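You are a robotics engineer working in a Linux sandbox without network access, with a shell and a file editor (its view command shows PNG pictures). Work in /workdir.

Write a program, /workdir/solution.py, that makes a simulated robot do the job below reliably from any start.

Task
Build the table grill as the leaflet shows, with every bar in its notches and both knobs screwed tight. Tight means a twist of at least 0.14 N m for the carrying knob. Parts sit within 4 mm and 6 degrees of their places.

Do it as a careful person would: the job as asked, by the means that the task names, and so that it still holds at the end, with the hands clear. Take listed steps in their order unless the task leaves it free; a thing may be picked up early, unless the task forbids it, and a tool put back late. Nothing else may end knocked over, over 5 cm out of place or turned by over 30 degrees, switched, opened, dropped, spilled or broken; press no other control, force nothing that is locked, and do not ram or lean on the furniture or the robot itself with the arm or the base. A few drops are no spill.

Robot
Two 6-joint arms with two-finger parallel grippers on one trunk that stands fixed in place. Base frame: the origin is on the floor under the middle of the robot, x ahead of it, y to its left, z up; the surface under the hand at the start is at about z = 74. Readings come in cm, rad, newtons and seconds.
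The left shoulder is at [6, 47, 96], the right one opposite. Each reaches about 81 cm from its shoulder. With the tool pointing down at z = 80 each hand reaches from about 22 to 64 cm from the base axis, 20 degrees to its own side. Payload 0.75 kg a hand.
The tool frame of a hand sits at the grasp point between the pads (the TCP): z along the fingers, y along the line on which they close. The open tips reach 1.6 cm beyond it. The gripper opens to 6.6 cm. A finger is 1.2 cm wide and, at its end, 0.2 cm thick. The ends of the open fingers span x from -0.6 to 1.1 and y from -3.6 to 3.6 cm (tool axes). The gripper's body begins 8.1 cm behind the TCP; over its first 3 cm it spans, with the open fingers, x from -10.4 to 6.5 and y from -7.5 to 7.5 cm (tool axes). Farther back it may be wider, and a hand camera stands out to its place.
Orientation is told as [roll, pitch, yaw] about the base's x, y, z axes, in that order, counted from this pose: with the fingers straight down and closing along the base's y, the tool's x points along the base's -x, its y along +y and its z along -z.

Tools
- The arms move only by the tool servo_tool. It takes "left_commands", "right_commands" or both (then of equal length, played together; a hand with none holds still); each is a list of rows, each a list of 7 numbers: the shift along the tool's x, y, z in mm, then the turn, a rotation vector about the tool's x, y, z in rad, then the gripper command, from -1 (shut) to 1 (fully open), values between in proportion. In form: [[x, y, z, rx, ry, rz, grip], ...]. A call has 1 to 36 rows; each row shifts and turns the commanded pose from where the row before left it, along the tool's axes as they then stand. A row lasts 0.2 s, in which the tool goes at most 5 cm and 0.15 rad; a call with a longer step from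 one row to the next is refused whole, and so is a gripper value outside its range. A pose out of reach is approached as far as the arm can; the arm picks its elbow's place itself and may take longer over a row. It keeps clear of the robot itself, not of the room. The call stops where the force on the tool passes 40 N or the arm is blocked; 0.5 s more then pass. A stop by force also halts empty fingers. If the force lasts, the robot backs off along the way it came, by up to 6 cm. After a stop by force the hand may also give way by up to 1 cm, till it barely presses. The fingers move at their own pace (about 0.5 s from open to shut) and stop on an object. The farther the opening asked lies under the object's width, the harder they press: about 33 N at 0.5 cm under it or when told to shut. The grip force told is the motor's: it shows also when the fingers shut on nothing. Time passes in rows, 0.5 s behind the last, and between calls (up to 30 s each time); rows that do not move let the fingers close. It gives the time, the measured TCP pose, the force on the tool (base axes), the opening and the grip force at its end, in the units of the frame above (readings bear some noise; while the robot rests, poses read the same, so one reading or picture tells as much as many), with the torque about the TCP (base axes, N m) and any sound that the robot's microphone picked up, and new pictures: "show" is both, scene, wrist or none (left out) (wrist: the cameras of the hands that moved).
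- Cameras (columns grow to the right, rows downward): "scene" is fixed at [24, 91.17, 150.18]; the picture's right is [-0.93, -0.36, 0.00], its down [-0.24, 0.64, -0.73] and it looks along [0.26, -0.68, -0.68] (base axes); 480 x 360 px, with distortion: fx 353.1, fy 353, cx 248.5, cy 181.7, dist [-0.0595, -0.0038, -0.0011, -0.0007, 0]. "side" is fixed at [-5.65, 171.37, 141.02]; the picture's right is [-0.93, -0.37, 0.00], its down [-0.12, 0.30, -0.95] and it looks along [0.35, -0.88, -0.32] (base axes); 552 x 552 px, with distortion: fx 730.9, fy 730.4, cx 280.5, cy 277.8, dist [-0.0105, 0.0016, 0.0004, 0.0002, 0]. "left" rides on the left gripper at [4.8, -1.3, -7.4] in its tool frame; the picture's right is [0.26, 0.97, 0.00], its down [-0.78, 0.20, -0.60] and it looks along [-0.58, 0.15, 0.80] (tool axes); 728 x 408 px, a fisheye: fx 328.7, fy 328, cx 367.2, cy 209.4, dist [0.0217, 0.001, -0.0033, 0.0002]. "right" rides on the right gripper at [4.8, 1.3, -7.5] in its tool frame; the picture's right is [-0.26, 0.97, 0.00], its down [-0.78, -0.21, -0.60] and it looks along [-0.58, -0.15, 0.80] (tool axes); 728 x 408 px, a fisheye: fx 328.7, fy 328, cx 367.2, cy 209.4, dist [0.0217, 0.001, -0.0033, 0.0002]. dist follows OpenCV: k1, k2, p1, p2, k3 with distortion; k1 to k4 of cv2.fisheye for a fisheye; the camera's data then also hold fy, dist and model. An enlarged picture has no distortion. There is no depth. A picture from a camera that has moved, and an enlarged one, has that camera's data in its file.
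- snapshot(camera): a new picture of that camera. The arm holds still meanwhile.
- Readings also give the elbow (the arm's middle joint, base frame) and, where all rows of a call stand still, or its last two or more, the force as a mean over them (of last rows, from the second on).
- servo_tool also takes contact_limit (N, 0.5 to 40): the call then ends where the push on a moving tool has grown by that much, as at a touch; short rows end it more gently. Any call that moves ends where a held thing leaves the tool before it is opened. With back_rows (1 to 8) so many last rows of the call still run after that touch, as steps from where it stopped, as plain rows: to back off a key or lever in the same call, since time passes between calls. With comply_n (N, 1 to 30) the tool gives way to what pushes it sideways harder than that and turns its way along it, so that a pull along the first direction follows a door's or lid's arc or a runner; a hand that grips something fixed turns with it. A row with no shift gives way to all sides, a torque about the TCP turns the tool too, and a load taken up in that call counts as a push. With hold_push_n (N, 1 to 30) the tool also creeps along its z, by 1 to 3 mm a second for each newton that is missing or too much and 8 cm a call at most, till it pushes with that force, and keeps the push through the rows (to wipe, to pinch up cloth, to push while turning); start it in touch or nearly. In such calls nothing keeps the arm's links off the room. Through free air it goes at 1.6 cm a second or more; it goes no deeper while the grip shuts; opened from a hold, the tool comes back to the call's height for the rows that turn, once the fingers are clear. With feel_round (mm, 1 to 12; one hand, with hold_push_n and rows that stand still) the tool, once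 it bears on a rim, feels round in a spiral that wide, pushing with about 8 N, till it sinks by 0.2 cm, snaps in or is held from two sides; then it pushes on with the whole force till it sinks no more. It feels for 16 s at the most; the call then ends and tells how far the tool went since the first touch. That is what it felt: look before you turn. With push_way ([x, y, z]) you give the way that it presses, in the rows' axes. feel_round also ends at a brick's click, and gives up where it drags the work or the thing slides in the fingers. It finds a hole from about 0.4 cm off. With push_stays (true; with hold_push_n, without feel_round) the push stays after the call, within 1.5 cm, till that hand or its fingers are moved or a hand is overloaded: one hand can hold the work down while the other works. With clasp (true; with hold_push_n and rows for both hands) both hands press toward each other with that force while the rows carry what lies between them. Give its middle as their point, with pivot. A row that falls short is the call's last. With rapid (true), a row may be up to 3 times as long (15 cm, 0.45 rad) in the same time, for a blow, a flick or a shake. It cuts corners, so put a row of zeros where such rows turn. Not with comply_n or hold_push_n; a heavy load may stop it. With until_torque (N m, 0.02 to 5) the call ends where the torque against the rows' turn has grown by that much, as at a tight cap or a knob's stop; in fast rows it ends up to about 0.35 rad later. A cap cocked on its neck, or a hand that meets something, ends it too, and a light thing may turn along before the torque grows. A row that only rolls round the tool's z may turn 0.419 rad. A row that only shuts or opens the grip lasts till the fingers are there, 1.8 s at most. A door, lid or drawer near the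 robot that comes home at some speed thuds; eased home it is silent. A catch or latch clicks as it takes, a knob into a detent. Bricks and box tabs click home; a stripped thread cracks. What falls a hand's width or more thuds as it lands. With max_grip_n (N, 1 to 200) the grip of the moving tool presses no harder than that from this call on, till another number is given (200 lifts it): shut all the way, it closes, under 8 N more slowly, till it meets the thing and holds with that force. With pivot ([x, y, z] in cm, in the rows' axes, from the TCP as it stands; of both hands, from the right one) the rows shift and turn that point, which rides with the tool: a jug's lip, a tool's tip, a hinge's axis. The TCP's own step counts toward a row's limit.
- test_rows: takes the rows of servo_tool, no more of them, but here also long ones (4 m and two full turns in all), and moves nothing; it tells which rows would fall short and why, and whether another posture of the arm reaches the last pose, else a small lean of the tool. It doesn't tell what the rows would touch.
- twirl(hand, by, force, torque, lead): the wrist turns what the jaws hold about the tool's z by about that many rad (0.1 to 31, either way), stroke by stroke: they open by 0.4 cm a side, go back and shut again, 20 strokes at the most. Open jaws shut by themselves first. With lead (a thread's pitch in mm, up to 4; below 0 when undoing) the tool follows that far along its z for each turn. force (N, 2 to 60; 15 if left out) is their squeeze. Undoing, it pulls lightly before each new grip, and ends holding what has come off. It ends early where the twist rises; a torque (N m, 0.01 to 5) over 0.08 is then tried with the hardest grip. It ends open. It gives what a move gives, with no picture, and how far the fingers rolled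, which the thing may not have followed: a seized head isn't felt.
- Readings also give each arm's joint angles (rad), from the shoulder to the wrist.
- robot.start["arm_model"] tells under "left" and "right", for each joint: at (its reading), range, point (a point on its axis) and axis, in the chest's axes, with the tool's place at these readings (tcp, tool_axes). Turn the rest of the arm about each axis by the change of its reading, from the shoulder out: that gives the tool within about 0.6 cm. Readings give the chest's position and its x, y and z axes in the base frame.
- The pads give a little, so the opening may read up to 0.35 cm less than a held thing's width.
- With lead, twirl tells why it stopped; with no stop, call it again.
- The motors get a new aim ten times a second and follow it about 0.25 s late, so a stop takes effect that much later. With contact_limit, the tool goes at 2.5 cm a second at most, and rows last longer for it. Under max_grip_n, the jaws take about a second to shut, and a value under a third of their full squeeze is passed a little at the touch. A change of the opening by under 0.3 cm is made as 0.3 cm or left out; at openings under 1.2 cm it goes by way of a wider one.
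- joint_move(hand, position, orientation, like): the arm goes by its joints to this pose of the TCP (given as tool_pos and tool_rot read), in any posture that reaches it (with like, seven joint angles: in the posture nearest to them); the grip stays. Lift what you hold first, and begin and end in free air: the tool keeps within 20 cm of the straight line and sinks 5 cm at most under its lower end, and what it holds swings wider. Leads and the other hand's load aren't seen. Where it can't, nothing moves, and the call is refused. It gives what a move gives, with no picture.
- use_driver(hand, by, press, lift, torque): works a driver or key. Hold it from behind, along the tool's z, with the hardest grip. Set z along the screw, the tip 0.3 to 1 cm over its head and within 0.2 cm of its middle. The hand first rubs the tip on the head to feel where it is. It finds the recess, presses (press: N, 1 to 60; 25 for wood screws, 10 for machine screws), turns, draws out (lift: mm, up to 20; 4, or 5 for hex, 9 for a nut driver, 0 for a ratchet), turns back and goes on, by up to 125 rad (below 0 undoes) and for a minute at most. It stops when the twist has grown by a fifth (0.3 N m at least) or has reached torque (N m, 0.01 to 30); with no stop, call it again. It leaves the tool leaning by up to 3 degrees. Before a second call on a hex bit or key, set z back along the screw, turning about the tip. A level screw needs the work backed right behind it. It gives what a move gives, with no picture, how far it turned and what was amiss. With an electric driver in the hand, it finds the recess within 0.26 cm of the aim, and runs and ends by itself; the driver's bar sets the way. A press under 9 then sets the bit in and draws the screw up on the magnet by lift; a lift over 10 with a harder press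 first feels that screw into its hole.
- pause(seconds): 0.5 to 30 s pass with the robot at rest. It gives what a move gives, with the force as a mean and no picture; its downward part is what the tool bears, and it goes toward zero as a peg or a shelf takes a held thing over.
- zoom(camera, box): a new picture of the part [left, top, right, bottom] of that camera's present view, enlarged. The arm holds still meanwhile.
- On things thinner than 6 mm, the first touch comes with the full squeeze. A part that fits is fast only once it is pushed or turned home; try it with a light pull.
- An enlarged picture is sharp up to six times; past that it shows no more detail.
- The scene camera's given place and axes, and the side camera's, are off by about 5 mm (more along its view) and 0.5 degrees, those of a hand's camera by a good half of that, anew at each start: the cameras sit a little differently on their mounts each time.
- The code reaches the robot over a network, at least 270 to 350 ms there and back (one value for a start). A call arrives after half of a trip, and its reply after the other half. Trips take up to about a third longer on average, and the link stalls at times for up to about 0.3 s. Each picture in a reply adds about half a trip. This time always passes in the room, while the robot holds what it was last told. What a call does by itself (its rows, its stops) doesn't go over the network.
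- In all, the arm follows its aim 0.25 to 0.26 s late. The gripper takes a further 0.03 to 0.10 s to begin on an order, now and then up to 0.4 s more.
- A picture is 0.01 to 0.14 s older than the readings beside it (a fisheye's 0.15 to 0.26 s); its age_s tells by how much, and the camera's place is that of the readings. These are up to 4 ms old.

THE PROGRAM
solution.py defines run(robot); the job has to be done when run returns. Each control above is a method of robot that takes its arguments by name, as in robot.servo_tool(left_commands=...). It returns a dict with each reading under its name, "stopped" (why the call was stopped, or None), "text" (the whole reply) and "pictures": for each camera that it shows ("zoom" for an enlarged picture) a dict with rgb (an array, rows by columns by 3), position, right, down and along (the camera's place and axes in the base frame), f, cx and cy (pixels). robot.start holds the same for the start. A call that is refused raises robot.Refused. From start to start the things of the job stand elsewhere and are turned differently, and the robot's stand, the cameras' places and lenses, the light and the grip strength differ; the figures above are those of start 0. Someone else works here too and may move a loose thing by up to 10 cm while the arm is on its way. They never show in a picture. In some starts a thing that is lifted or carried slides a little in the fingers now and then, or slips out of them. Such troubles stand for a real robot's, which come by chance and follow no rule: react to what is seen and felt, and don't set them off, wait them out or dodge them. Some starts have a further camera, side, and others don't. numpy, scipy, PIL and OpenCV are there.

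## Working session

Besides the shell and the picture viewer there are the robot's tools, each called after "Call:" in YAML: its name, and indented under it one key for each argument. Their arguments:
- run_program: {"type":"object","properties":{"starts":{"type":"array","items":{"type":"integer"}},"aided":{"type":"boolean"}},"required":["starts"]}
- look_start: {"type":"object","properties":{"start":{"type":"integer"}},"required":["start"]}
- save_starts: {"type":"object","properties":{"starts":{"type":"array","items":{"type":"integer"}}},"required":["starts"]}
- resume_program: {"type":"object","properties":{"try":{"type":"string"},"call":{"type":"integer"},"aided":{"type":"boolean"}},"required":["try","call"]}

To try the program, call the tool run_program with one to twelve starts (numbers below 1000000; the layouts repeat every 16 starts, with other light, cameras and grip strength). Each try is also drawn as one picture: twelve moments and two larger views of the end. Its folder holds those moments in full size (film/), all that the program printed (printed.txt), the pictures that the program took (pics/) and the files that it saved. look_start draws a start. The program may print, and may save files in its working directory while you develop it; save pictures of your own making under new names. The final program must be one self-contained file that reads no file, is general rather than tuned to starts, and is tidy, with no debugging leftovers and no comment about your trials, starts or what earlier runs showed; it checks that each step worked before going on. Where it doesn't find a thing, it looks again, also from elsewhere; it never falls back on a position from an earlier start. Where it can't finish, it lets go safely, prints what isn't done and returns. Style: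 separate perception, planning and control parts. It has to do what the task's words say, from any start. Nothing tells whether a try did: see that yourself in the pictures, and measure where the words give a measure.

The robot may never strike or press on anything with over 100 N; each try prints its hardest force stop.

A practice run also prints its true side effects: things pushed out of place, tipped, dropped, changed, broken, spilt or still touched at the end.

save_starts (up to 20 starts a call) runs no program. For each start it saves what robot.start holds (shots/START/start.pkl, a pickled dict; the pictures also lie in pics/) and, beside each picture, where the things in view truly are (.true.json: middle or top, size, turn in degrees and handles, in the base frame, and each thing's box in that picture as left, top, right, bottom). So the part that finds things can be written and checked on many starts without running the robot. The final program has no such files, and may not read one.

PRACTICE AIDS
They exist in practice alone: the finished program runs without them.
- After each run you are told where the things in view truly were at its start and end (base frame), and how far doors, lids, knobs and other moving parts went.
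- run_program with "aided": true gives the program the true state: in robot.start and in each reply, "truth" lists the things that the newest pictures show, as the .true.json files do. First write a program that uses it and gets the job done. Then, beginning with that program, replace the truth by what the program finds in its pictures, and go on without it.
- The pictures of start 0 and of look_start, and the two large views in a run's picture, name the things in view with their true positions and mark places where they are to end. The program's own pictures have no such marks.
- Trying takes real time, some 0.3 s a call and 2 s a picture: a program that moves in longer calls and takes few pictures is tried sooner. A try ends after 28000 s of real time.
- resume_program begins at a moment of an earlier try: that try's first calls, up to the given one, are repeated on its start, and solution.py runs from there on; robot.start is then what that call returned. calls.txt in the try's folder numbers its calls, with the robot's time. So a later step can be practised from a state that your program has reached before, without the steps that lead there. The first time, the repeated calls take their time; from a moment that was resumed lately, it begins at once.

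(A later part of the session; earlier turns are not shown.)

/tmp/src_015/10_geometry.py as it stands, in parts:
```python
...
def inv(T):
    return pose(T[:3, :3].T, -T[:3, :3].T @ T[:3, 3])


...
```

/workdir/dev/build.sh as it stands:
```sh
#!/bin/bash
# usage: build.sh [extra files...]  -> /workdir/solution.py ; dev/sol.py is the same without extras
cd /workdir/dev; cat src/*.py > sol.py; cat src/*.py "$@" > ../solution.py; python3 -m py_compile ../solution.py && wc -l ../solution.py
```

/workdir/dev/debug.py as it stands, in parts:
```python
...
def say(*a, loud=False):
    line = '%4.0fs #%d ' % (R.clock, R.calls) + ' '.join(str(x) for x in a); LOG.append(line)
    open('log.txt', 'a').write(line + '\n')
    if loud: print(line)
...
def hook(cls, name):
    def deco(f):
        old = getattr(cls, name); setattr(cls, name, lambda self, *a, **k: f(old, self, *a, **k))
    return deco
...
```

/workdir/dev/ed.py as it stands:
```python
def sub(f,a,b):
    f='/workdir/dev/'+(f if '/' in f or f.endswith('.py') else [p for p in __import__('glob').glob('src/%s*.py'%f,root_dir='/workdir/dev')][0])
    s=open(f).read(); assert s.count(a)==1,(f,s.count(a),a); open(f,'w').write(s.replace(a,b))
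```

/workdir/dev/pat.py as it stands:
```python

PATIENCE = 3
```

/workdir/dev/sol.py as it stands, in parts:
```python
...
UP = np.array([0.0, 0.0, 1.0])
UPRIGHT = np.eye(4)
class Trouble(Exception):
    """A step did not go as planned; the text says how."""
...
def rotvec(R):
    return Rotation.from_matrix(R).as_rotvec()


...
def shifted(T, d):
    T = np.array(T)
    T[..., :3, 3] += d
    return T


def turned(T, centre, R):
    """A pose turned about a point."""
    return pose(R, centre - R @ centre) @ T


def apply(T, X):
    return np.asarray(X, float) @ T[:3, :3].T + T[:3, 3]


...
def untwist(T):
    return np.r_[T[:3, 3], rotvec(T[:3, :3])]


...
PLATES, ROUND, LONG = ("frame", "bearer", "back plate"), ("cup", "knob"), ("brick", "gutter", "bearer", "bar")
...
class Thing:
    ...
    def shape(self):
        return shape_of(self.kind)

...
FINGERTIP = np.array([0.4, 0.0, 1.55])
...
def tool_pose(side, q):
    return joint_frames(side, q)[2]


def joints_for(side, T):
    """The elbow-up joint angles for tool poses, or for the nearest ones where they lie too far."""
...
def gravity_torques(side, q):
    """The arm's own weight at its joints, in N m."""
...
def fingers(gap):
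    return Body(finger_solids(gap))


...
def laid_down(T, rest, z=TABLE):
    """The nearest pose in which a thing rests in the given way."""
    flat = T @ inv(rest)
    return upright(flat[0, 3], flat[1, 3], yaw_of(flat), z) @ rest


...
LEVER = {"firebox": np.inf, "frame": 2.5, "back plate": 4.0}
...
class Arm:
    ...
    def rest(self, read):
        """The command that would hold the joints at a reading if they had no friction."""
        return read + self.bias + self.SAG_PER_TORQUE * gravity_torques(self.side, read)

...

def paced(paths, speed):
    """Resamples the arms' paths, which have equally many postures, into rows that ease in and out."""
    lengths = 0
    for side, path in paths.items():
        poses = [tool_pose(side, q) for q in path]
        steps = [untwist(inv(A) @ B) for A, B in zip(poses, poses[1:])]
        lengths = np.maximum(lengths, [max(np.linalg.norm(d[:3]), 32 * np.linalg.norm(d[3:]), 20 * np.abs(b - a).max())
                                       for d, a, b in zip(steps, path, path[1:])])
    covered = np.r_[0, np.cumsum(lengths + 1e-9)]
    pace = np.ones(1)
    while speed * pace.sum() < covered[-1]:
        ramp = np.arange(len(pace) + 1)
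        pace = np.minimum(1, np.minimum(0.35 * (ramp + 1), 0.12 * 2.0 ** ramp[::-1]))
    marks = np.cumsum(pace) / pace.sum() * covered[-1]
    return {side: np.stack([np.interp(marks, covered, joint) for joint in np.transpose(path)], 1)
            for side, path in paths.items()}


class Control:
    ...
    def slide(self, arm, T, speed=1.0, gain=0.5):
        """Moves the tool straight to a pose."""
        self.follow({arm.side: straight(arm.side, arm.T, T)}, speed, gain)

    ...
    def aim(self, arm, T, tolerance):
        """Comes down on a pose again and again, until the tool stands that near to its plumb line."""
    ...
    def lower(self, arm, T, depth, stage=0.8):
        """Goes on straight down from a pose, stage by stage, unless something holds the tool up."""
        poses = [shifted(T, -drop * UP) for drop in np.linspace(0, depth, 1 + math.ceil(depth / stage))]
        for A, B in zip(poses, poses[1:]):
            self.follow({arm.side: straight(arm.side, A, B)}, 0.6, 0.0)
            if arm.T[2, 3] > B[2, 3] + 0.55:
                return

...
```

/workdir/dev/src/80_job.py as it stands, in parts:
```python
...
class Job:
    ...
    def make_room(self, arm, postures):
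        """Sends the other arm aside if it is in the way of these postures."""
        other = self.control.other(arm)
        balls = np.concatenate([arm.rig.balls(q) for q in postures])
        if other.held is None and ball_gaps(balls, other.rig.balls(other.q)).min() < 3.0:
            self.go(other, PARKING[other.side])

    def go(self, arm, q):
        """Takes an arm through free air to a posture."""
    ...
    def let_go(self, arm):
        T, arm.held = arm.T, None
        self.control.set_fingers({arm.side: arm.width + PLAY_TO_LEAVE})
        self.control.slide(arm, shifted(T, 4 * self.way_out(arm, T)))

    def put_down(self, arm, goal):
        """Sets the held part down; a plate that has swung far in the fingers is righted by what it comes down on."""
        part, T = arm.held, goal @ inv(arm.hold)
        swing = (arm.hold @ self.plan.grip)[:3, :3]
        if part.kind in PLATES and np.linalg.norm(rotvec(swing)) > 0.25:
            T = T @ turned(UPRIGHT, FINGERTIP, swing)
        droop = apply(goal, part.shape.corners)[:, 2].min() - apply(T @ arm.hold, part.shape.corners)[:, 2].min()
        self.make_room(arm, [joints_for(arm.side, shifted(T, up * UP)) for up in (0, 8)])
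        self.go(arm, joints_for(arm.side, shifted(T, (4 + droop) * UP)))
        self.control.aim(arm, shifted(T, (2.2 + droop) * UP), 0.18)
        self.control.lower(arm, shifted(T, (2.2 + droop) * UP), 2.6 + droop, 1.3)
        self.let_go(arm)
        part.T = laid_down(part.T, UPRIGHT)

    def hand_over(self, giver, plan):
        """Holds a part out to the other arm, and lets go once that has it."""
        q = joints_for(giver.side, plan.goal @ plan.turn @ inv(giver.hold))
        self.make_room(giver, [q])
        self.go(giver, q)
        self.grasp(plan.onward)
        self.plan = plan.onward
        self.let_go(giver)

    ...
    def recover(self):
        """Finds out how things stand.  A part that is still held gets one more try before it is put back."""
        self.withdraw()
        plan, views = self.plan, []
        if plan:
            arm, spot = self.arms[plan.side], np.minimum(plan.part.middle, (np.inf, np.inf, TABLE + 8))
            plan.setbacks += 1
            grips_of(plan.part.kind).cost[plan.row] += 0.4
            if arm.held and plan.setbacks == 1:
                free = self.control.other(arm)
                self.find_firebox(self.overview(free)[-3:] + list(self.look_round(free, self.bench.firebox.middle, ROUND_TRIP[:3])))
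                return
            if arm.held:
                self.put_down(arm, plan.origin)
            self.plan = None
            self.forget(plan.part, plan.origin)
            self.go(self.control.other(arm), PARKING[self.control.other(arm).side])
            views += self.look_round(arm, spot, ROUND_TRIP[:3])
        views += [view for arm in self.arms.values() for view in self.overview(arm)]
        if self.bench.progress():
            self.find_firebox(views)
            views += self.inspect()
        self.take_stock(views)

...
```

```bash
cd /workdir/dev; cat > e3.py <<'E'
from ed import sub
s=open('src/80_job.py').read(); a=s.index('    def put_down('); b=s.index('    def hand_over(')
s=s[:a]+'''    def put_down(self, arm, goal):
        """Sets the held part down.  A plate has to find its slot, which rights it if it has swung far in the fingers."""
        part, T = arm.held, goal @ inv(arm.hold)
        swing = (arm.hold @ self.plan.grip)[:3, :3]
        if part.kind in PLATES and np.linalg.norm(rotvec(swing)) > 0.25:
            T = T @ turned(UPRIGHT, FINGERTIP, swing)
        height = 2.2 + apply(goal, part.shape.corners)[:, 2].min() - apply(T @ arm.hold, part.shape.corners)[:, 2].min()
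        self.make_room(arm, [joints_for(arm.side, shifted(T, up * UP)) for up in (0, 8)])
        self.go(arm, joints_for(arm.side, shifted(T, (height + 1.8) * UP)))
        for across in (0, 0.15, -0.15, 0.3, -0.3):
            above = shifted(T, height * UP + across * goal[:3, 1])
            self.control.aim(arm, above, 0.18)
            self.control.lower(arm, above, height + 0.4, 1.3)
            if part.kind not in PLATES or (arm.T - T)[2, 3] < 0.8:
                self.let_go(arm)
                part.T = laid_down(part.T, UPRIGHT)
                return
            self.control.slide(arm, shifted(above, UP))
        raise Trouble(f"the {part.kind} does not go back into its slot")

'''+s[b:]
open('src/80_job.py','w').write(s)
sub('80','if arm.held and plan.setbacks == 1:','if arm.held and plan.setbacks % 2:')
sub('70','''def paced(paths, speed):
    """Resamples the arms' paths, which have equally many postures, into rows that ease in and out."""
    lengths = 0
    for side, path in paths.items():
        poses = [tool_pose(side, q) for q in path]
        steps = [untwist(inv(A) @ B) for A, B in zip(poses, poses[1:])]
        lengths = np.maximum(lengths, [max(np.linalg.norm(d[:3]), 32 * np.linalg.norm(d[3:]), 20 * np.abs(b - a).max())
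                                       for d, a, b in zip(steps, path, path[1:])])
''','''def step_length(side, a, b):
    """What a step between two postures counts for, in cm; the shoulder lifts an outstretched arm only slowly."""
    step = untwist(inv(tool_pose(side, a)) @ tool_pose(side, b))
    lifting = (a[1] - b[1]) * np.interp(gravity_torques(side, a)[1], (8.8, 9.6), (0, 250))
    return max(np.linalg.norm(step[:3]), 32 * np.linalg.norm(step[3:]), 20 * np.abs(b - a).max(), lifting)


def paced(paths, speed):
    """Resamples the arms' paths, which have equally many postures, into rows that ease in and out."""
    lengths = np.max([[step_length(side, a, b) for a, b in zip(path, path[1:])] for side, path in paths.items()], 0)
''')
E
python3 e3.py; cat > exp4.py <<'E'

PATIENCE = 5
RESUME = '/workdir/runs/026_start80/state343.pkl'
LEVER["frame"] = 5.0
N = [0]
_seated = seated
def seated(*a, **k):
    ok = _seated(*a, **k)
    if 'drop' in k and N[0] == 1: say('would be', ok); return False
    return ok
@hook(Job, 'carry_out')
def _(old, self, plan):
    N[0] += 1
    if plan.part.kind == 'bearer': raise KeyError('enough')
    old(self, plan)
E
./build.sh debug.py exp4.py
```

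```text
2706 ../solution.py
```

Call:
resume_program:
  try: "026_start80"
  call: 343
  aided: true

```text
start 80: the program ran to its end; ended at 1428 s after 309 calls; force stops 0; side effects: par end0 is still touched; picture: runs/031_start80/film.png
truly, at the start (base frame, cm): grill firebox middle [53.2, 4.9, 78.1], turned -91.0 degrees; fire brick middle [60.3, 56.4, 75.3], turned 64.0 degrees; fire brick middle [34.2, 30.7, 75.3], turned -71.0 degrees; fire brick middle [40.4, 22.0, 75.3], turned -91.0 degrees; end frame middle [54.5, -12.5, 80.4], turned -6.0 degrees; notched bearer middle [53.6, -21.0, 76.2], turned -6.0 degrees; end frame middle [54.0, -16.7, 80.4], turned -6.0 degrees; notched bearer middle [53.2, -25.0, 76.2], turned -6.0 degrees; grill bar middle [41.7, 43.7, 75.0], turned 69.0 degrees; grill bar middle [70.9, 48.5, 75.0], turned 93.0 degrees; grill bar middle [58.5, 38.0, 75.0], turned -93.0 degrees; grill bar middle [60.4, 33.0, 75.0], turned -99.0 degrees; grill bar middle [61.7, 26.9, 75.0], turned -90.0 degrees; grill bar middle [39.7, 54.4, 75.0], turned 82.0 degrees; grease cup middle [37.7, 1.6, 75.6], turned 165.0 degrees; grease gutter middle [55.5, -43.3, 74.8], turned -158.0 degrees
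truly, at the end (base frame, cm): grill firebox middle [37.2, 1.7, 78.1], turned -75.0 degrees; fire brick middle [38.5, 2.0, 77.7], turned 105.0 degrees; fire brick middle [40.3, -4.9, 77.7], turned 105.0 degrees; fire brick middle [36.7, 9.0, 77.7], turned 104.0 degrees; end frame middle [49.4, -12.3, 86.0], turned 158.0 degrees; notched bearer middle [53.8, -20.9, 76.2], turned -7.0 degrees; end frame middle [41.5, -9.6, 81.8], turned 15.0 degrees; notched bearer middle [53.3, -24.8, 76.2], turned -7.0 degrees; grill bar middle [41.7, 43.7, 75.0], turned 69.0 degrees; grill bar middle [70.9, 48.5, 75.0], turned 93.0 degrees; grill bar middle [58.5, 38.0, 75.0], turned -93.0 degrees; grill bar middle [60.4, 33.0, 75.0], turned -99.0 degrees; grill bar middle [61.7, 26.9, 75.0], turned -90.0 degrees; grill bar middle [39.7, 54.4, 75.0], turned 82.0 degrees; grease cup middle [29.7, -0.3, 78.0], turned -59.0 degrees; grease gutter middle [30.2, -0.1, 82.0], turned -75.0 degrees
913s #77 frame Trouble: something is in the way of the right hand.
975s #101 frame Trouble: the right arm finds no free way.
1052s #136 frame Trouble: the frame does not go back into its slot.
1105s #159 frame Trouble: the right arm finds no free way.
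1178s #192 frame Trouble: the frame does not go back into its slot.
1254s #228 frame Trouble: the frame does not go back into its slot.
1342s #269 frame Trouble: the frame does not go back into its slot.
1428s #309 frame Trouble: the frame does not go back into its slot.
Not done: 1 x frame not in place, 2 x bearer not in place, 6 x bar not in place, 1 x back plate not in place, 2 x knob not in place.
1428s #309 end
real 721 s, 211 MB
```

```bash
cd /workdir/runs/031_start80; grep -v "recover" log.txt | sed 's/anch [^ ]* [^ ]* //' | cut -c1-170 | head -60
```

```text
 759s #0 == frame right from [ 54.08 -12.58] to seat [-12.05   0.  ] tilt 30 tip [-3.6  0.   5.7] lean 0
 769s #3   locate 0 frame 0.88/143 [-0.1 -0.2 0.3 | -0.2 -0.0 0.0]
 777s #7   aim [1.  0.2 0.5] in 1
 782s #9   lower [-0.4 -0.1 -1.1] [-0.  1.  1.]
 783s #10   closed [0.39]
 804s #16   gauge 1 2 0.88/214[-0.3 -0.0 -2.0 | 0.9 4.0 -0.3] 0.74/84[-0.2 0.0 -0.4 | -0.5 -0.1 -0.0] seat [2.3 -1.6 40.1 | -0.4 3.3 -0.4]
 816s #21   gauge 3 4 0.86/212[-0.5 0.4 -2.5 | 0.2 2.7 -0.3] 0.81/83[-0.1 -0.3 -0.3 | -0.0 -0.1 0.1] seat [-0.7 -1.6 28.5 | -0.4 2.7 -0.2]
 826s #25   aim [ 0.6 -0.4 -0.3] in 2
 834s #29   lower [-0.2  0.2  1. ] [2.3 0.6 4.5] [2.7 0.  2.2] [2.1 0.8 6.7]
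 834s #31   gauge 5 6 0.86/161[-0.5 0.4 -2.9 | 0.1 3.8 -0.4] 0.80/64[-0.2 -0.3 -0.2 | 0.1 -0.1 0.1] seat [1.8 0.6 2.7 | 0.2 3.1 -0.1]
 834s #31 would be False
 844s #36   gauge 7 8 0.88/214[-0.7 0.2 -1.8 | 0.7 3.0 -0.2] 0.81/93[-0.1 -0.2 -0.3 | -0.4 -0.1 -0.1] seat [0.7 0.8 33.2 | 0.3 2.6 -0.2]
 850s #38   aim [ 0.4  0.5 -0.6] in 1
 858s #42   lower [-0.3 -0.  -0.1] [ 1.7 -0.3  2. ] [2.  0.  3.2] [2.  0.3 5.7]
 858s #44   gauge 9 10 0.86/161[-0.4 0.4 -2.4 | 0.3 2.8 -0.3] 0.81/66[0.0 -0.2 -0.0 | 0.1 -0.0 0.1] seat [1.6 0.4 2.1 | 0.3 2.5 0.2]
 858s #44 would be True
 867s #49   gauge 11 12 0.86/216[-0.5 0.3 -1.6 | 0.3 3.1 -0.3] 0.78/103[0.0 -0.3 -0.1 | -0.1 0.0 0.1] seat [-0.2 -0.6 29.7 | 0.0 3.0 0.0]
 873s #51   aim [-0.   0.5  3.2] in 1
 880s #54   lower [-1.1  0.   0.5] [1.  0.1 1.1] [1.  0.4 8.5]
 880s #56   gauge 13 14 0.87/167[-0.6 0.7 -2.9 | 0.4 2.7 -0.2] 0.82/83[0.2 -0.5 -0.0 | 0.0 -0.0 0.1] seat [1.8 -0.4 12.1 | 0.4 2.7 0.2]
 880s #56 would be False
 888s #61   gauge 15 16 0.88/215[-1.0 0.1 -1.0 | 0.8 2.6 -0.1] 0.79/108[0.0 -0.0 -0.2 | -0.4 -0.0 -0.1] seat [0.1 -0.1 36.0 | 0.2 2.7 -0.5]
 893s #63   aim [0.7 0.3 2.2] in 1
 895s #64   lower [0.  0.6 6.1]
 895s #66   gauge 17 18 0.84/194[-1.7 -0.2 -5.9 | -0.3 7.3 -0.5] 0.77/117[0.3 -0.2 -0.2 | -0.3 0.1 -0.1] seat [-2.4 1.3 22.0 | -0.9 7.4 -0.2]
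 895s #66 would be False
 902s #71   gauge 19 20 0.18/210[-2.6 -0.4 -11.1 | -0.0 8.6 -0.1] 0.43/110[-0.8 -0.6 -0.4 | 0.7 1.4 -0.8] seat [3.1 -0.1 46.1 | 1.8 1.0 -0.4]
 902s #73   gauge 21 22 0.81/220[-4.7 -1.0 -10.8 | 0.2 15.8 -0.7] 0.67/132[0.1 0.4 -0.5 | -0.5 0.1 -0.2] seat [-0.8 0.3 35.1 | 0.7 15.5 -0.3]
 913s #77 !! Trouble: something is in the way of the right hand. ['assemble', 'carry_out', 'deliver', 'seat', 'aim']
 975s #101 !! Trouble: the right arm finds no free way. ['deliver', 'seat', 'go']
 997s #110   aim [ 1.  -1.4  0.2] in 3
1004s #113   lower [ 0.4 -0.1  0.2] [1.8 1.3 3.6] [ 5.6  3.1 15.5]
1010s #116   aim [ 1.3 -0.4  2.4] in 1
1014s #118   lower [-0.5  1.4  0.7] [ 2.6  3.1 12.2]
1020s #121   aim [-0.3  0.7  1.4] in 1
1026s #124   lower [-0.2  1.9  1.6] [0.4 1.8 1.7] [ 4.   2.6 12.8]
1032s #127   aim [0.5 0.9 3. ] in 1
1037s #129   lower [-0.5  1.1  0.4] [1.3 2.3 8. ]
1042s #132   aim [0.2 0.1 0.9] in 1
1049s #135   lower [0.8 0.5 1.1] [0.1 1.4 1.6] [2.3 2.5 8.3]
1105s #159 !! Trouble: the right arm finds no free way. ['deliver', 'seat', 'go']
1123s #166   aim [0.8 0.7 0.9] in 2
1128s #168   lower [0.6 1.7 0.6] [2.3 2.3 6.4]
1134s #171   aim [0.2 1.6 2. ] in 1
1138s #173   lower [-0.5  1.  -0.2] [2.1 2.3 5.6]
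1144s #176   aim [0.5 1.2 2.8] in 1
1151s #179   lower [0.7 1.5 0.6] [0.4 1.5 0.2] [2.1 1.9 5.6]
1157s #182   aim [0.2 1.4 1.7] in 1
1164s #185   lower [-0.3  1.5  0.7] [1.1 2.1 4.8] [ 4.8  3.4 17. ]
1169s #188   aim [0.4 1.4 1.7] in 1
1176s #191   lower [ 0.   0.6 -0.4] [1.4 0.6 3.5] [ 4.5  2.5 15.4]
1189s #198   aim [1.1 1.  2.3] in 1
1196s #201   lower [0.7 1.5 0.4] [1.  2.2 3. ] [ 4.9  3.7 14.8]
1202s #204   aim [0.5 1.1 1.8] in 1
1209s #207   lower [-0.5  1.1  1.3] [0.7 1.6 2. ] [ 4.1  3.7 14.4]
1214s #210   aim [ 0.7 -0.1  2.5] in 1
1224s #214   lower [0.5 1.9 0.6] [0.6 2.  0.9] [0.5 2.4 0.7] [ 5.4  4.1 12.8]
1230s #217   aim [0.5 1.4 0.9] in 1
1236s #220   lower [0.1 1.3 1.7] [0.3 1.9 1.7] [ 2.4  5.  14.1]
1242s #223   aim [0.6 0.5 3.1] in 1
```

View /workdir/runs/031_start80/film.png

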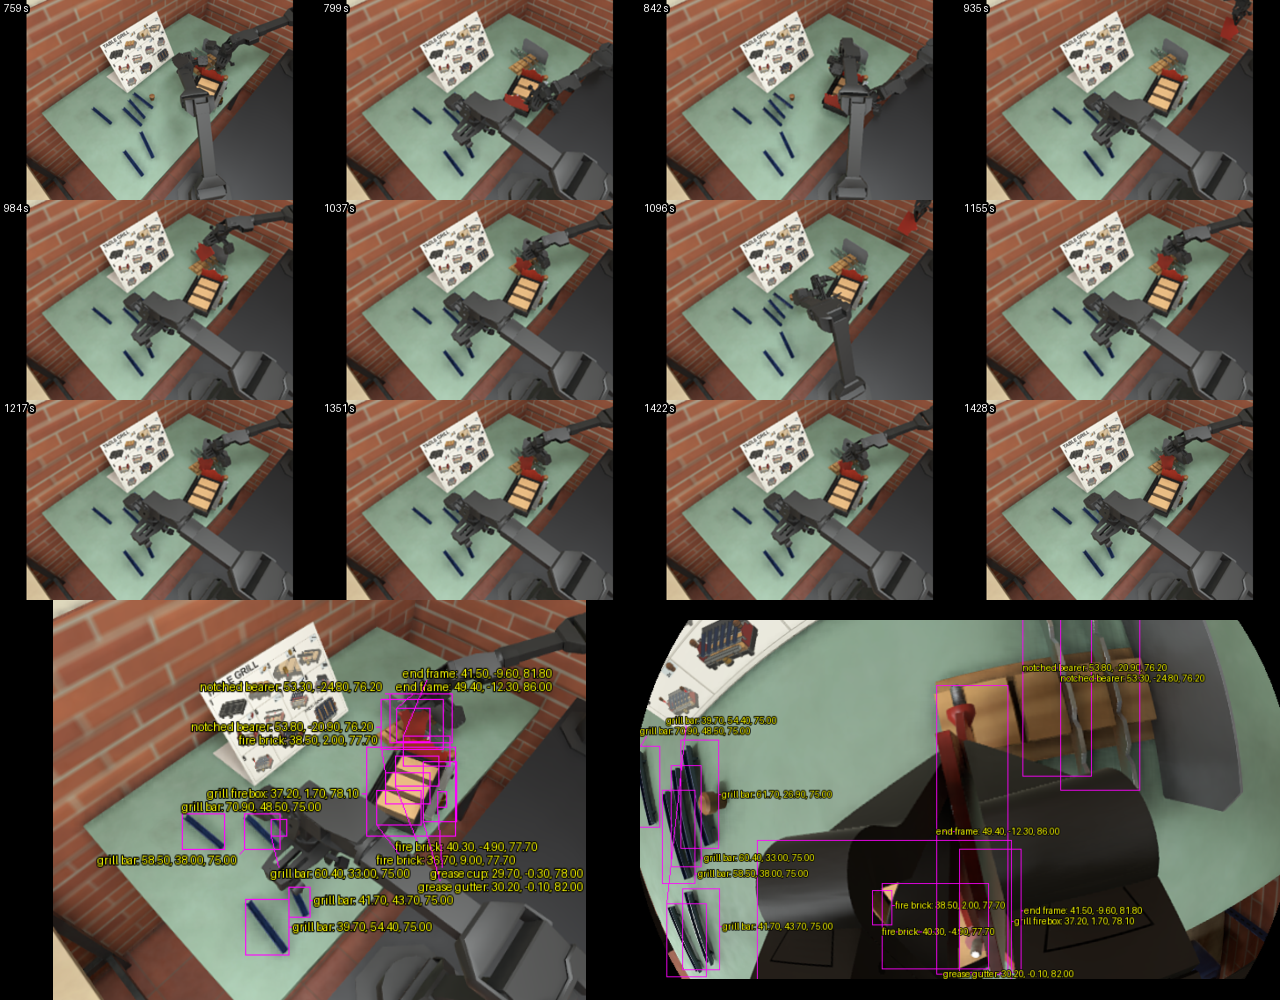

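```bash
cd /workdir/dev; export OMP_NUM_THREADS=1; python3 - <<'E'
from ed import sub
sub('80','depth * (0.35 if attempt else 0.2)','depth * (0.35 if attempt else 0.25)')
sub('80','''    def put_down(self, arm, goal):
        """Sets the held part down.  A plate has to find its slot, which rights it if it has swung far in the fingers."""
''','''    def put_down(self, arm, goal, anyhow=False):
        """Sets the held part down; a plate has to find its slot, unless it is to be left anyhow where it comes to rest."""
''')
sub('80','''        for across in (0, 0.15, -0.15, 0.3, -0.3):
''','''        for across in (0, 0.15, -0.15, 0.3, -0.3):
''')
sub('80','''            if part.kind not in PLATES or (arm.T - T)[2, 3] < 0.8:''','''            if part.kind not in PLATES or (arm.T - T)[2, 3] < 0.8 or (anyhow and across < 0):''')
sub('80','''                        self.put_down(arm, self.plan.origin)
''','''                        self.put_down(arm, self.plan.origin, anyhow=True)
''')
E
./build.sh debug.py pat.py; python3 dry.py 010_start3; rm -rf ../runs/023_*/pics
```

```text
2693 ../solution.py
start3 ok 53s way 5419 DRAG(38,0,-81) briL0/0 briR10/3 briL10/0 briL10/0 cupR10/0 gutR0/0 fraR0/2 fraR40/2 beaR10/4 beaR0/0 barL10/0 barL20/0 barL0/0 barL40/0 barR30/2 barL0/2 bacR30/0 knoR0/0 knoL10/0
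```

Call:
run_program:
  starts: [80,84,85,86,87,88,89,90]
  aided: true

```text
start 80: the program ran to its end; ended at 2186 s after 1098 calls; force stops 0; side effects: none; picture: runs/032_start80/film.png
truly, at the start (base frame, cm): grill firebox middle [53.2, 4.9, 78.1], turned -91.0 degrees; fire brick middle [60.3, 56.4, 75.3], turned 64.0 degrees; fire brick middle [34.2, 30.7, 75.3], turned -71.0 degrees; fire brick middle [40.4, 22.0, 75.3], turned -91.0 degrees; end frame middle [54.5, -12.5, 80.4], turned -6.0 degrees; notched bearer middle [53.6, -21.0, 76.2], turned -6.0 degrees; end frame middle [54.0, -16.7, 80.4], turned -6.0 degrees; notched bearer middle [53.2, -25.0, 76.2], turned -6.0 degrees; grill bar middle [41.7, 43.7, 75.0], turned 69.0 degrees; grill bar middle [70.9, 48.5, 75.0], turned 93.0 degrees; grill bar middle [58.5, 38.0, 75.0], turned -93.0 degrees; grill bar middle [60.4, 33.0, 75.0], turned -99.0 degrees; grill bar middle [61.7, 26.9, 75.0], turned -90.0 degrees; grill bar middle [39.7, 54.4, 75.0], turned 82.0 degrees; grease cup middle [37.7, 1.6, 75.6], turned 165.0 degrees; grease gutter middle [55.5, -43.3, 74.8], turned -158.0 degrees
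truly, at the end (base frame, cm): grill firebox middle [37.6, 2.1, 78.1], turned -74.0 degrees; fire brick middle [40.8, -4.5, 77.7], turned 105.0 degrees; fire brick middle [38.9, 2.4, 77.7], turned 106.0 degrees; fire brick middle [36.9, 9.3, 77.7], turned 106.0 degrees; end frame middle [35.5, 14.0, 81.8], turned 16.0 degrees; notched bearer middle [43.4, 3.7, 83.3], turned 106.0 degrees; end frame middle [42.2, -9.2, 81.8], turned 16.0 degrees; notched bearer middle [34.2, 1.1, 83.3], turned -74.0 degrees; grill bar middle [39.4, 0.7, 84.3], turned -74.0 degrees; grill bar middle [40.4, -2.8, 84.3], turned 106.0 degrees; grill bar middle [38.4, 4.2, 84.3], turned -74.0 degrees; grill bar middle [36.3, 11.1, 84.3], turned -74.0 degrees; grill bar middle [37.4, 7.6, 84.3], turned -74.0 degrees; grill bar middle [41.4, -6.2, 84.3], turned -74.0 degrees; grease cup middle [30.1, -0.1, 78.0], turned -52.0 degrees; grease gutter middle [30.7, 0.1, 82.0], turned -74.0 degrees
460s #201 cup Trouble: the fingers missed the cup.
The grill is built.
2186s #1098 end
real 2941 s, 446 MB

start 84: the program ran to its end; ended at 1142 s after 501 calls; force stops 3, the hardest at 40 N; side effects: par gutter is still touched; par shield is still touched; picture: runs/032_start84/film.png
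truly, at the start (base frame, cm): grill firebox middle [54.5, -5.3, 78.1], turned -87.0 degrees; fire brick middle [40.1, 34.2, 75.3], turned 45.0 degrees; fire brick middle [39.9, 21.0, 75.3], turned -101.0 degrees; fire brick middle [34.7, 10.4, 75.3], turned -60.0 degrees; end frame middle [46.7, -24.6, 80.4], turned -1.0 degrees; notched bearer middle [46.5, -33.2, 76.2], turned -1.0 degrees; end frame middle [46.6, -28.9, 80.4], turned -1.0 degrees; notched bearer middle [46.4, -37.2, 76.2], turned -1.0 degrees; grill bar middle [64.0, 37.0, 75.0], turned -89.0 degrees; grill bar middle [58.8, 33.2, 75.0], turned -89.0 degrees; grill bar middle [55.4, 24.7, 75.0], turned -112.0 degrees; grill bar middle [61.1, 45.5, 75.0], turned -119.0 degrees; grill bar middle [57.1, 17.7, 75.0], turned -93.0 degrees; grill bar middle [54.0, 10.9, 75.0], turned -85.0 degrees; grease cup middle [30.3, 23.3, 75.6], turned 166.0 degrees; grease gutter middle [56.0, -48.9, 74.8], turned -6.0 degrees
truly, at the end (base frame, cm): grill firebox middle [37.0, -4.0, 78.1], turned -94.0 degrees; fire brick middle [38.3, -4.1, 77.7], turned -94.0 degrees; fire brick middle [38.9, 3.2, 77.7], turned 86.0 degrees; fire brick middle [37.8, -11.2, 77.7], turned -94.0 degrees; end frame middle [46.8, -24.5, 80.4], turned -1.0 degrees; notched bearer middle [46.7, -33.1, 76.2], turned 0.0 degrees; end frame middle [46.7, -28.2, 80.4], turned -1.0 degrees; notched bearer middle [46.6, -37.1, 76.2], turned -1.0 degrees; grill bar middle [64.0, 37.0, 75.0], turned -89.0 degrees; grill bar middle [58.8, 33.2, 75.0], turned -89.0 degrees; grill bar middle [55.4, 24.7, 75.0], turned -112.0 degrees; grill bar middle [61.1, 45.5, 75.0], turned -119.0 degrees; grill bar middle [57.1, 17.7, 75.0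], turned -93.0 degrees; grill bar middle [54.0, 10.9, 75.0], turned -85.0 degrees; grease cup middle [29.2, -3.4, 78.0], turned -4.0 degrees; grease gutter middle [58.1, -52.2, 78.0], turned -15.0 degrees
479s #190 brick Trouble: the arm was stopped: stopped in row 25 (right hand): the held thing left the tool; the commanded pose is now the measured one.
881s #387 gutter Trouble: the arm was stopped: stopped in row 8 (right hand): the held thing left the tool; the commanded pose is now the measured one.
1037s #453 gutter Trouble: the gutter is not where it was.
1096s #480 gutter Trouble: the fingers missed the gutter.
1120s #489 gutter Trouble: the arm was stopped: stopped in row 7 (right hand): the force on the tool passed its limit at 40 N (the readings are from after the stop); the commanded pose is now the measured one.
1127s #493 gutter Trouble: the arm was stopped: stopped in row 4 (right hand): the force on the tool passed its limit at 40 N (the readings are from after the stop); the commanded pose is now the measured one.
1141s #501 gutter Trouble: the arm was stopped: stopped in row 4 (right hand): the force on the tool passed its limit at 40 N (the readings are from after the stop); the commanded pose is now the measured one.
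Not done: 1 x gutter not in place, 2 x frame not in place, 2 x bearer not in place, 6 x bar not in place, 1 x back plate not in place, 2 x knob not in place.
1141s #501 end
real 1195 s, 442 MB

start 85: the program ran to its end; ended at 2552 s after 1248 calls; force stops 0; side effects: none; picture: runs/032_start85/film.png
truly, at the start (base frame, cm): grill firebox middle [54.3, -0.5, 78.1], turned -88.0 degrees; fire brick middle [43.3, 49.4, 75.3], turned 179.0 degrees; fire brick middle [40.4, 26.9, 75.3], turned -91.0 degrees; fire brick middle [34.6, 18.1, 75.3], turned -90.0 degrees; end frame middle [52.8, -17.9, 80.4], turned -10.0 degrees; notched bearer middle [51.3, -26.4, 76.2], turned -10.0 degrees; end frame middle [52.1, -22.2, 80.4], turned -10.0 degrees; notched bearer middle [50.6, -30.3, 76.2], turned -10.0 degrees; grill bar middle [64.7, 44.7, 75.0], turned 94.0 degrees; grill bar middle [50.6, 38.5, 75.0], turned -91.0 degrees; grill bar middle [37.3, 33.5, 75.0], turned 97.0 degrees; grill bar middle [57.8, 23.3, 75.0], turned -90.0 degrees; grill bar middle [64.7, 33.7, 75.0], turned -95.0 degrees; grill bar middle [58.1, 17.2, 75.0], turned -94.0 degrees; grease cup middle [32.5, 4.1, 75.6], turned -36.0 degrees; grease gutter middle [70.0, -46.3, 74.8], turned -7.0 degrees
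truly, at the end (base frame, cm): grill firebox middle [36.7, -2.4, 78.1], turned -88.0 degrees; fire brick middle [38.3, -9.5, 77.7], turned -88.0 degrees; fire brick middle [38.0, -2.3, 77.7], turned 92.0 degrees; fire brick middle [37.6, 4.9, 77.7], turned 92.0 degrees; end frame middle [37.5, 9.7, 81.8], turned 2.0 degrees; notched bearer middle [42.7, -2.1, 83.3], turned 92.0 degrees; end frame middle [38.4, -14.4, 81.8], turned 2.0 degrees; notched bearer middle [33.1, -2.5, 83.3], turned 92.0 degrees; grill bar middle [37.9, -0.5, 84.3], turned 92.0 degrees; grill bar middle [37.8, 3.1, 84.3], turned 92.0 degrees; grill bar middle [38.1, -7.7, 84.3], turned -88.0 degrees; grill bar middle [38.2, -11.3, 84.3], turned -88.0 degrees; grill bar middle [37.6, 6.7, 84.3], turned -88.0 degrees; grill bar middle [38.0, -4.1, 84.3], turned -88.0 degrees; grease cup middle [28.9, -2.7, 78.0], turned -51.0 degrees; grease gutter middle [29.4, -2.6, 82.0], turned 92.0 degrees
1320s #610 bar Trouble: the arm was stopped: stopped in row 5 (left hand): the held thing left the tool; the commanded pose is now the measured one.
1640s #756 bar Trouble: the arm was stopped: stopped in row 6 (left hand): the held thing left the tool; the commanded pose is now the measured one.
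The grill is built.
2552s #1248 end
real 3221 s, 457 MB

start 86: the program ran to its end; ended at 2025 s after 1036 calls; force stops 0; side effects: none; picture: runs/032_start86/film.png
truly, at the start (base frame, cm): grill firebox middle [53.8, -0.5, 78.1], turned -91.0 degrees; fire brick middle [36.4, 31.5, 75.3], turned 27.0 degrees; fire brick middle [36.6, 47.1, 75.3], turned -82.0 degrees; fire brick middle [34.2, 10.0, 75.3], turned -154.0 degrees; end frame middle [55.0, -18.5, 80.4], turned 6.0 degrees; notched bearer middle [56.0, -27.0, 76.2], turned 6.0 degrees; end frame middle [55.5, -22.7, 80.4], turned 6.0 degrees; notched bearer middle [56.4, -31.0, 76.2], turned 6.0 degrees; grill bar middle [62.9, 42.7, 75.0], turned 83.0 degrees; grill bar middle [58.0, 36.6, 75.0], turned -86.0 degrees; grill bar middle [55.5, 32.6, 75.0], turned -90.0 degrees; grill bar middle [54.3, 27.3, 75.0], turned 94.0 degrees; grill bar middle [53.3, 54.5, 75.0], turned -56.0 degrees; grill bar middle [55.3, 18.1, 75.0], turned -110.0 degrees; grease cup middle [37.4, -24.4, 75.6], turned -29.0 degrees; grease gutter middle [46.4, -43.9, 74.8], turned 159.0 degrees
truly, at the end (base frame, cm): grill firebox middle [37.1, -0.2, 78.1], turned -83.0 degrees; fire brick middle [37.4, 7.1, 77.7], turned -83.0 degrees; fire brick middle [38.4, 0.0, 77.7], turned 97.0 degrees; fire brick middle [39.3, -7.1, 77.7], turned 97.0 degrees; end frame middle [36.9, 11.9, 81.8], turned 7.0 degrees; notched bearer middle [43.1, 0.5, 83.3], turned 97.0 degrees; end frame middle [39.8, -12.0, 81.8], turned 7.0 degrees; notched bearer middle [33.6, -0.6, 83.3], turned 97.0 degrees; grill bar middle [37.3, 8.9, 84.3], turned 97.0 degrees; grill bar middle [39.5, -9.0,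 84.3], turned -83.0 degrees; grill bar middle [38.1, 1.7, 84.3], turned -83.0 degrees; grill bar middle [39.0, -5.4, 84.3], turned 97.0 degrees; grill bar middle [37.8, 5.3, 84.3], turned 97.0 degrees; grill bar middle [38.6, -1.8, 84.3], turned -83.0 degrees; grease cup middle [29.3, -1.1, 78.0], turned -177.0 degrees; grease gutter middle [29.9, -1.0, 82.0], turned -83.0 degrees
The grill is built.
2025s #1036 end
real 2729 s, 432 MB

start 87: the program ran to its end; ended at 1996 s after 1027 calls; force stops 0; side effects: none; picture: runs/032_start87/film.png
truly, at the start (base frame, cm): grill firebox middle [39.8, 4.4, 78.1], turned -94.0 degrees; fire brick middle [30.5, 43.5, 75.3], turned -81.0 degrees; fire brick middle [29.3, 31.3, 75.3], turned -112.0 degrees; fire brick middle [28.8, 22.3, 75.3], turned -91.0 degrees; end frame middle [30.9, -16.1, 80.4], turned 8.0 degrees; notched bearer middle [32.1, -24.6, 76.2], turned 8.0 degrees; end frame middle [31.5, -20.4, 80.4], turned 8.0 degrees; notched bearer middle [32.6, -28.6, 76.2], turned 8.0 degrees; grill bar middle [63.1, 53.9, 75.0], turned -41.0 degrees; grill bar middle [48.4, 46.3, 75.0], turned -64.0 degrees; grill bar middle [45.6, 38.6, 75.0], turned -85.0 degrees; grill bar middle [61.9, 28.0, 75.0], turned 52.0 degrees; grill bar middle [45.3, 29.9, 75.0], turned -85.0 degrees; grill bar middle [44.0, 22.8, 75.0], turned -77.0 degrees; grease cup middle [21.3, 15.6, 75.6], turned 11.0 degrees; grease gutter middle [35.3, -42.8, 74.8], turned 28.0 degrees
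truly, at the end (base frame, cm): grill firebox middle [33.2, 1.8, 78.1], turned -78.0 degrees; fire brick middle [35.9, -5.0, 77.7], turned 102.0 degrees; fire brick middle [34.5, 2.0, 77.7], turned 102.0 degrees; fire brick middle [32.9, 9.1, 77.7], turned 102.0 degrees; end frame middle [36.8, -9.8, 81.8], turned 12.0 degrees; notched bearer middle [39.1, 3.0, 83.3], turned -78.0 degrees; end frame middle [32.0, 13.9, 81.8], turned -169.0 degrees; notched bearer middle [29.7, 1.1, 83.3], turned 101.0 degrees; grill bar middle [36.3, -6.7, 84.3], turned -79.0 degrees; grill bar middle [34.1, 3.8, 84.3], turned 101.0 degrees; grill bar middle [32.6, 10.9, 84.3], turned 101.0 degrees; grill bar middle [35.6, -3.2, 84.3], turned 101.0 degrees; grill bar middle [34.8, 0.3, 84.3], turned 101.0 degrees; grill bar middle [33.4, 7.4, 84.3], turned 101.0 degrees; grease cup middle [25.5, 0.2, 78.0], turned -176.0 degrees; grease gutter middle [26.1, 0.5, 82.0], turned -79.0 degrees
The grill is built.
1996s #1027 end
real 2703 s, 401 MB

start 88: the program ran to its end; ended at 2154 s after 1078 calls; force stops 0; side effects: none; picture: runs/032_start88/film.png
truly, at the start (base frame, cm): grill firebox middle [49.4, -11.1, 78.1], turned -87.0 degrees; fire brick middle [35.3, 32.0, 75.3], turned 139.0 degrees; fire brick middle [34.8, 18.6, 75.3], turned -99.0 degrees; fire brick middle [34.9, 8.0, 75.3], turned -80.0 degrees; end frame middle [39.2, -33.2, 80.4], turned 26.0 degrees; notched bearer middle [43.0, -40.9, 76.2], turned 26.0 degrees; end frame middle [41.1, -37.1, 80.4], turned 26.0 degrees; notched bearer middle [44.7, -44.5, 76.2], turned 26.0 degrees; grill bar middle [65.7, 37.2, 75.0], turned -103.0 degrees; grill bar middle [51.8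, 29.3, 75.0], turned -85.0 degrees; grill bar middle [54.8, 22.3, 75.0], turned -84.0 degrees; grill bar middle [50.9, 16.7, 75.0], turned -89.0 degrees; grill bar middle [50.2, 12.3, 75.0], turned -90.0 degrees; grill bar middle [53.8, 5.1, 75.0], turned -92.0 degrees; grease cup middle [34.4, -12.4, 75.6], turned 132.0 degrees; grease gutter middle [50.5, -64.2, 74.8], turned -163.0 degrees
truly, at the end (base frame, cm): grill firebox middle [36.0, -11.0, 78.1], turned -174.0 degrees; fire brick middle [29.1, -13.1, 77.7], turned -173.0 degrees; fire brick middle [36.2, -12.3, 77.7], turned 6.0 degrees; fire brick middle [43.3, -11.4, 77.7], turned 7.0 degrees; end frame middle [48.1, -10.9, 81.8], turned -84.0 degrees; notched bearer middle [36.7, -17.0, 83.3], turned 6.0 degrees; end frame middle [24.2, -13.6, 81.8], turned 96.0 degrees; notched bearer middle [35.7, -7.6, 83.3], turned 6.0 degrees; grill bar middle [30.8, -13.1, 84.3], turned -174.0 degrees; grill bar middle [45.1, -11.4, 84.3], turned -174.0 degrees; grill bar middle [27.3, -13.5, 84.3], turned -174.0 degrees; grill bar middle [34.4, -12.5, 84.3], turned -174.0 degrees; grill bar middle [41.6, -11.7, 84.3], turned -174.0 degrees; grill bar middle [38.0, -12.3, 84.3], turned -174.0 degrees; grease cup middle [35.2, -3.2, 78.0], turned 76.0 degrees; grease gutter middle [35.3, -3.8, 82.0], turned 6.0 degrees
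The grill is built.
2154s #1078 end
real 2870 s, 642 MB

start 89: the program ran to its end; ended at 2077 s after 1106 calls; force stops 0; side effects: none; picture: runs/032_start89/film.png
truly, at the start (base frame, cm): grill firebox middle [48.9, -3.5, 78.1], turned -99.0 degrees; fire brick middle [33.3, 33.3, 75.3], turned 93.0 degrees; fire brick middle [35.3, 24.7, 75.3], turned -95.0 degrees; fire brick middle [29.9, 15.0, 75.3], turned 94.0 degrees; end frame middle [52.7, -23.6, 80.4], turned 4.0 degrees; notched bearer middle [53.2, -32.2, 76.2], turned 4.0 degrees; end frame middle [52.9, -27.9, 80.4], turned 4.0 degrees; notched bearer middle [53.4, -36.2, 76.2], turned 4.0 degrees; grill bar middle [53.6, 34.0, 75.0], turned -84.0 degrees; grill bar middle [53.1, 23.0, 75.0], turned 79.0 degrees; grill bar middle [51.7, 29.0, 75.0], turned -88.0 degrees; grill bar middle [48.7, 47.8, 75.0], turned -150.0 degrees; grill bar middle [50.5, 18.2, 75.0], turned -90.0 degrees; grill bar middle [52.5, 13.7, 75.0], turned -90.0 degrees; grease cup middle [31.6, -2.0, 75.6], turned -97.0 degrees; grease gutter middle [58.3, -47.9, 74.8], turned -167.0 degrees
truly, at the end (base frame, cm): grill firebox middle [32.4, -2.0, 78.1], turned -92.0 degrees; fire brick middle [33.5, -9.2, 77.7], turned -91.0 degrees; fire brick middle [33.9, 5.1, 77.7], turned -92.0 degrees; fire brick middle [33.6, -2.0, 77.7], turned -92.0 degrees; end frame middle [34.0, 10.0, 81.8], turned -2.0 degrees; notched bearer middle [28.8, -1.9, 83.3], turned 88.0 degrees; end frame middle [33.2, -14.1, 81.8], turned -2.0 degrees; notched bearer middle [38.4, -2.2, 83.3], turned -92.0 degrees; grill bar middle [33.7, -0.2, 84.4], turned -92.0 degrees; grill bar middle [34.0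, 7.0, 84.3], turned 88.0 degrees; grill bar middle [33.2, -11.0, 84.4], turned -92.0 degrees; grill bar middle [33.7, 3.4, 84.3], turned 88.0 degrees; grill bar middle [33.6, -3.8, 84.4], turned -92.0 degrees; grill bar middle [33.5, -7.4, 84.4], turned -92.0 degrees; grease cup middle [24.6, -1.7, 78.0], turned -113.0 degrees; grease gutter middle [25.2, -1.7, 82.0], turned -92.0 degrees
321s #123 brick Trouble: the fingers do not get round the brick.
The grill is built.
2076s #1106 end
real 2919 s, 527 MB

start 90: the program ran to its end; ended at 2089 s after 1061 calls; force stops 0; side effects: none; picture: runs/032_start90/film.png
truly, at the start (base frame, cm): grill firebox middle [47.5, -2.8, 78.1], turned -177.0 degrees; fire brick middle [34.9, 27.8, 75.3], turned -87.0 degrees; fire brick middle [30.9, 19.9, 75.3], turned -93.0 degrees; fire brick middle [33.5, 12.0, 75.3], turned -90.0 degrees; end frame middle [39.3, -25.4, 80.4], turned 2.0 degrees; notched bearer middle [39.6, -34.0, 76.2], turned 2.0 degrees; end frame middle [39.5, -29.7, 80.4], turned 2.0 degrees; notched bearer middle [39.8, -38.0, 76.2], turned 2.0 degrees; grill bar middle [52.6, 40.8, 75.0], turned -116.0 degrees; grill bar middle [57.8, 30.8, 75.0], turned -89.0 degrees; grill bar middle [51.0, 24.1, 75.0], turned 84.0 degrees; grill bar middle [41.5, 43.4, 75.0], turned -12.0 degrees; grill bar middle [50.5, 18.2, 75.0], turned -90.0 degrees; grill bar middle [51.3, 10.5, 75.0], turned 88.0 degrees; grease cup middle [30.1, -8.0, 75.6], turned -102.0 degrees; grease gutter middle [43.6, -53.3, 74.8], turned 38.0 degrees
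truly, at the end (base frame, cm): grill firebox middle [36.5, -8.4, 78.1], turned -177.0 degrees; fire brick middle [36.6, -9.7, 77.7], turned 3.0 degrees; fire brick middle [29.5, -10.0, 77.7], turned 3.0 degrees; fire brick middle [43.7, -9.3, 77.7], turned -177.0 degrees; end frame middle [24.5, -10.2, 81.8], turned 92.0 degrees; notched bearer middle [36.8, -14.4, 83.3], turned 3.0 degrees; end frame middle [48.6, -9.1, 81.8], turned -88.0 degrees; notched bearer middle [36.4, -4.9, 83.3], turned -177.0 degrees; grill bar middle [27.6, -10.2, 84.3], turned -177.0 degrees; grill bar middle [34.8, -9.7, 84.3], turned -177.0 degrees; grill bar middle [31.2, -10.0, 84.3], turned 3.0 degrees; grill bar middle [45.6, -9.3, 84.3], turned -177.0 degrees; grill bar middle [38.4, -9.7, 84.3], turned -177.0 degrees; grill bar middle [42.0, -9.4, 84.3], turned 3.0 degrees; grease cup middle [36.1, -0.6, 78.0], turned 78.0 degrees; grease gutter middle [36.2, -1.2, 82.0], turned -177.0 degrees
The grill is built.
2088s #1061 end
real 2792 s, 505 MB
```

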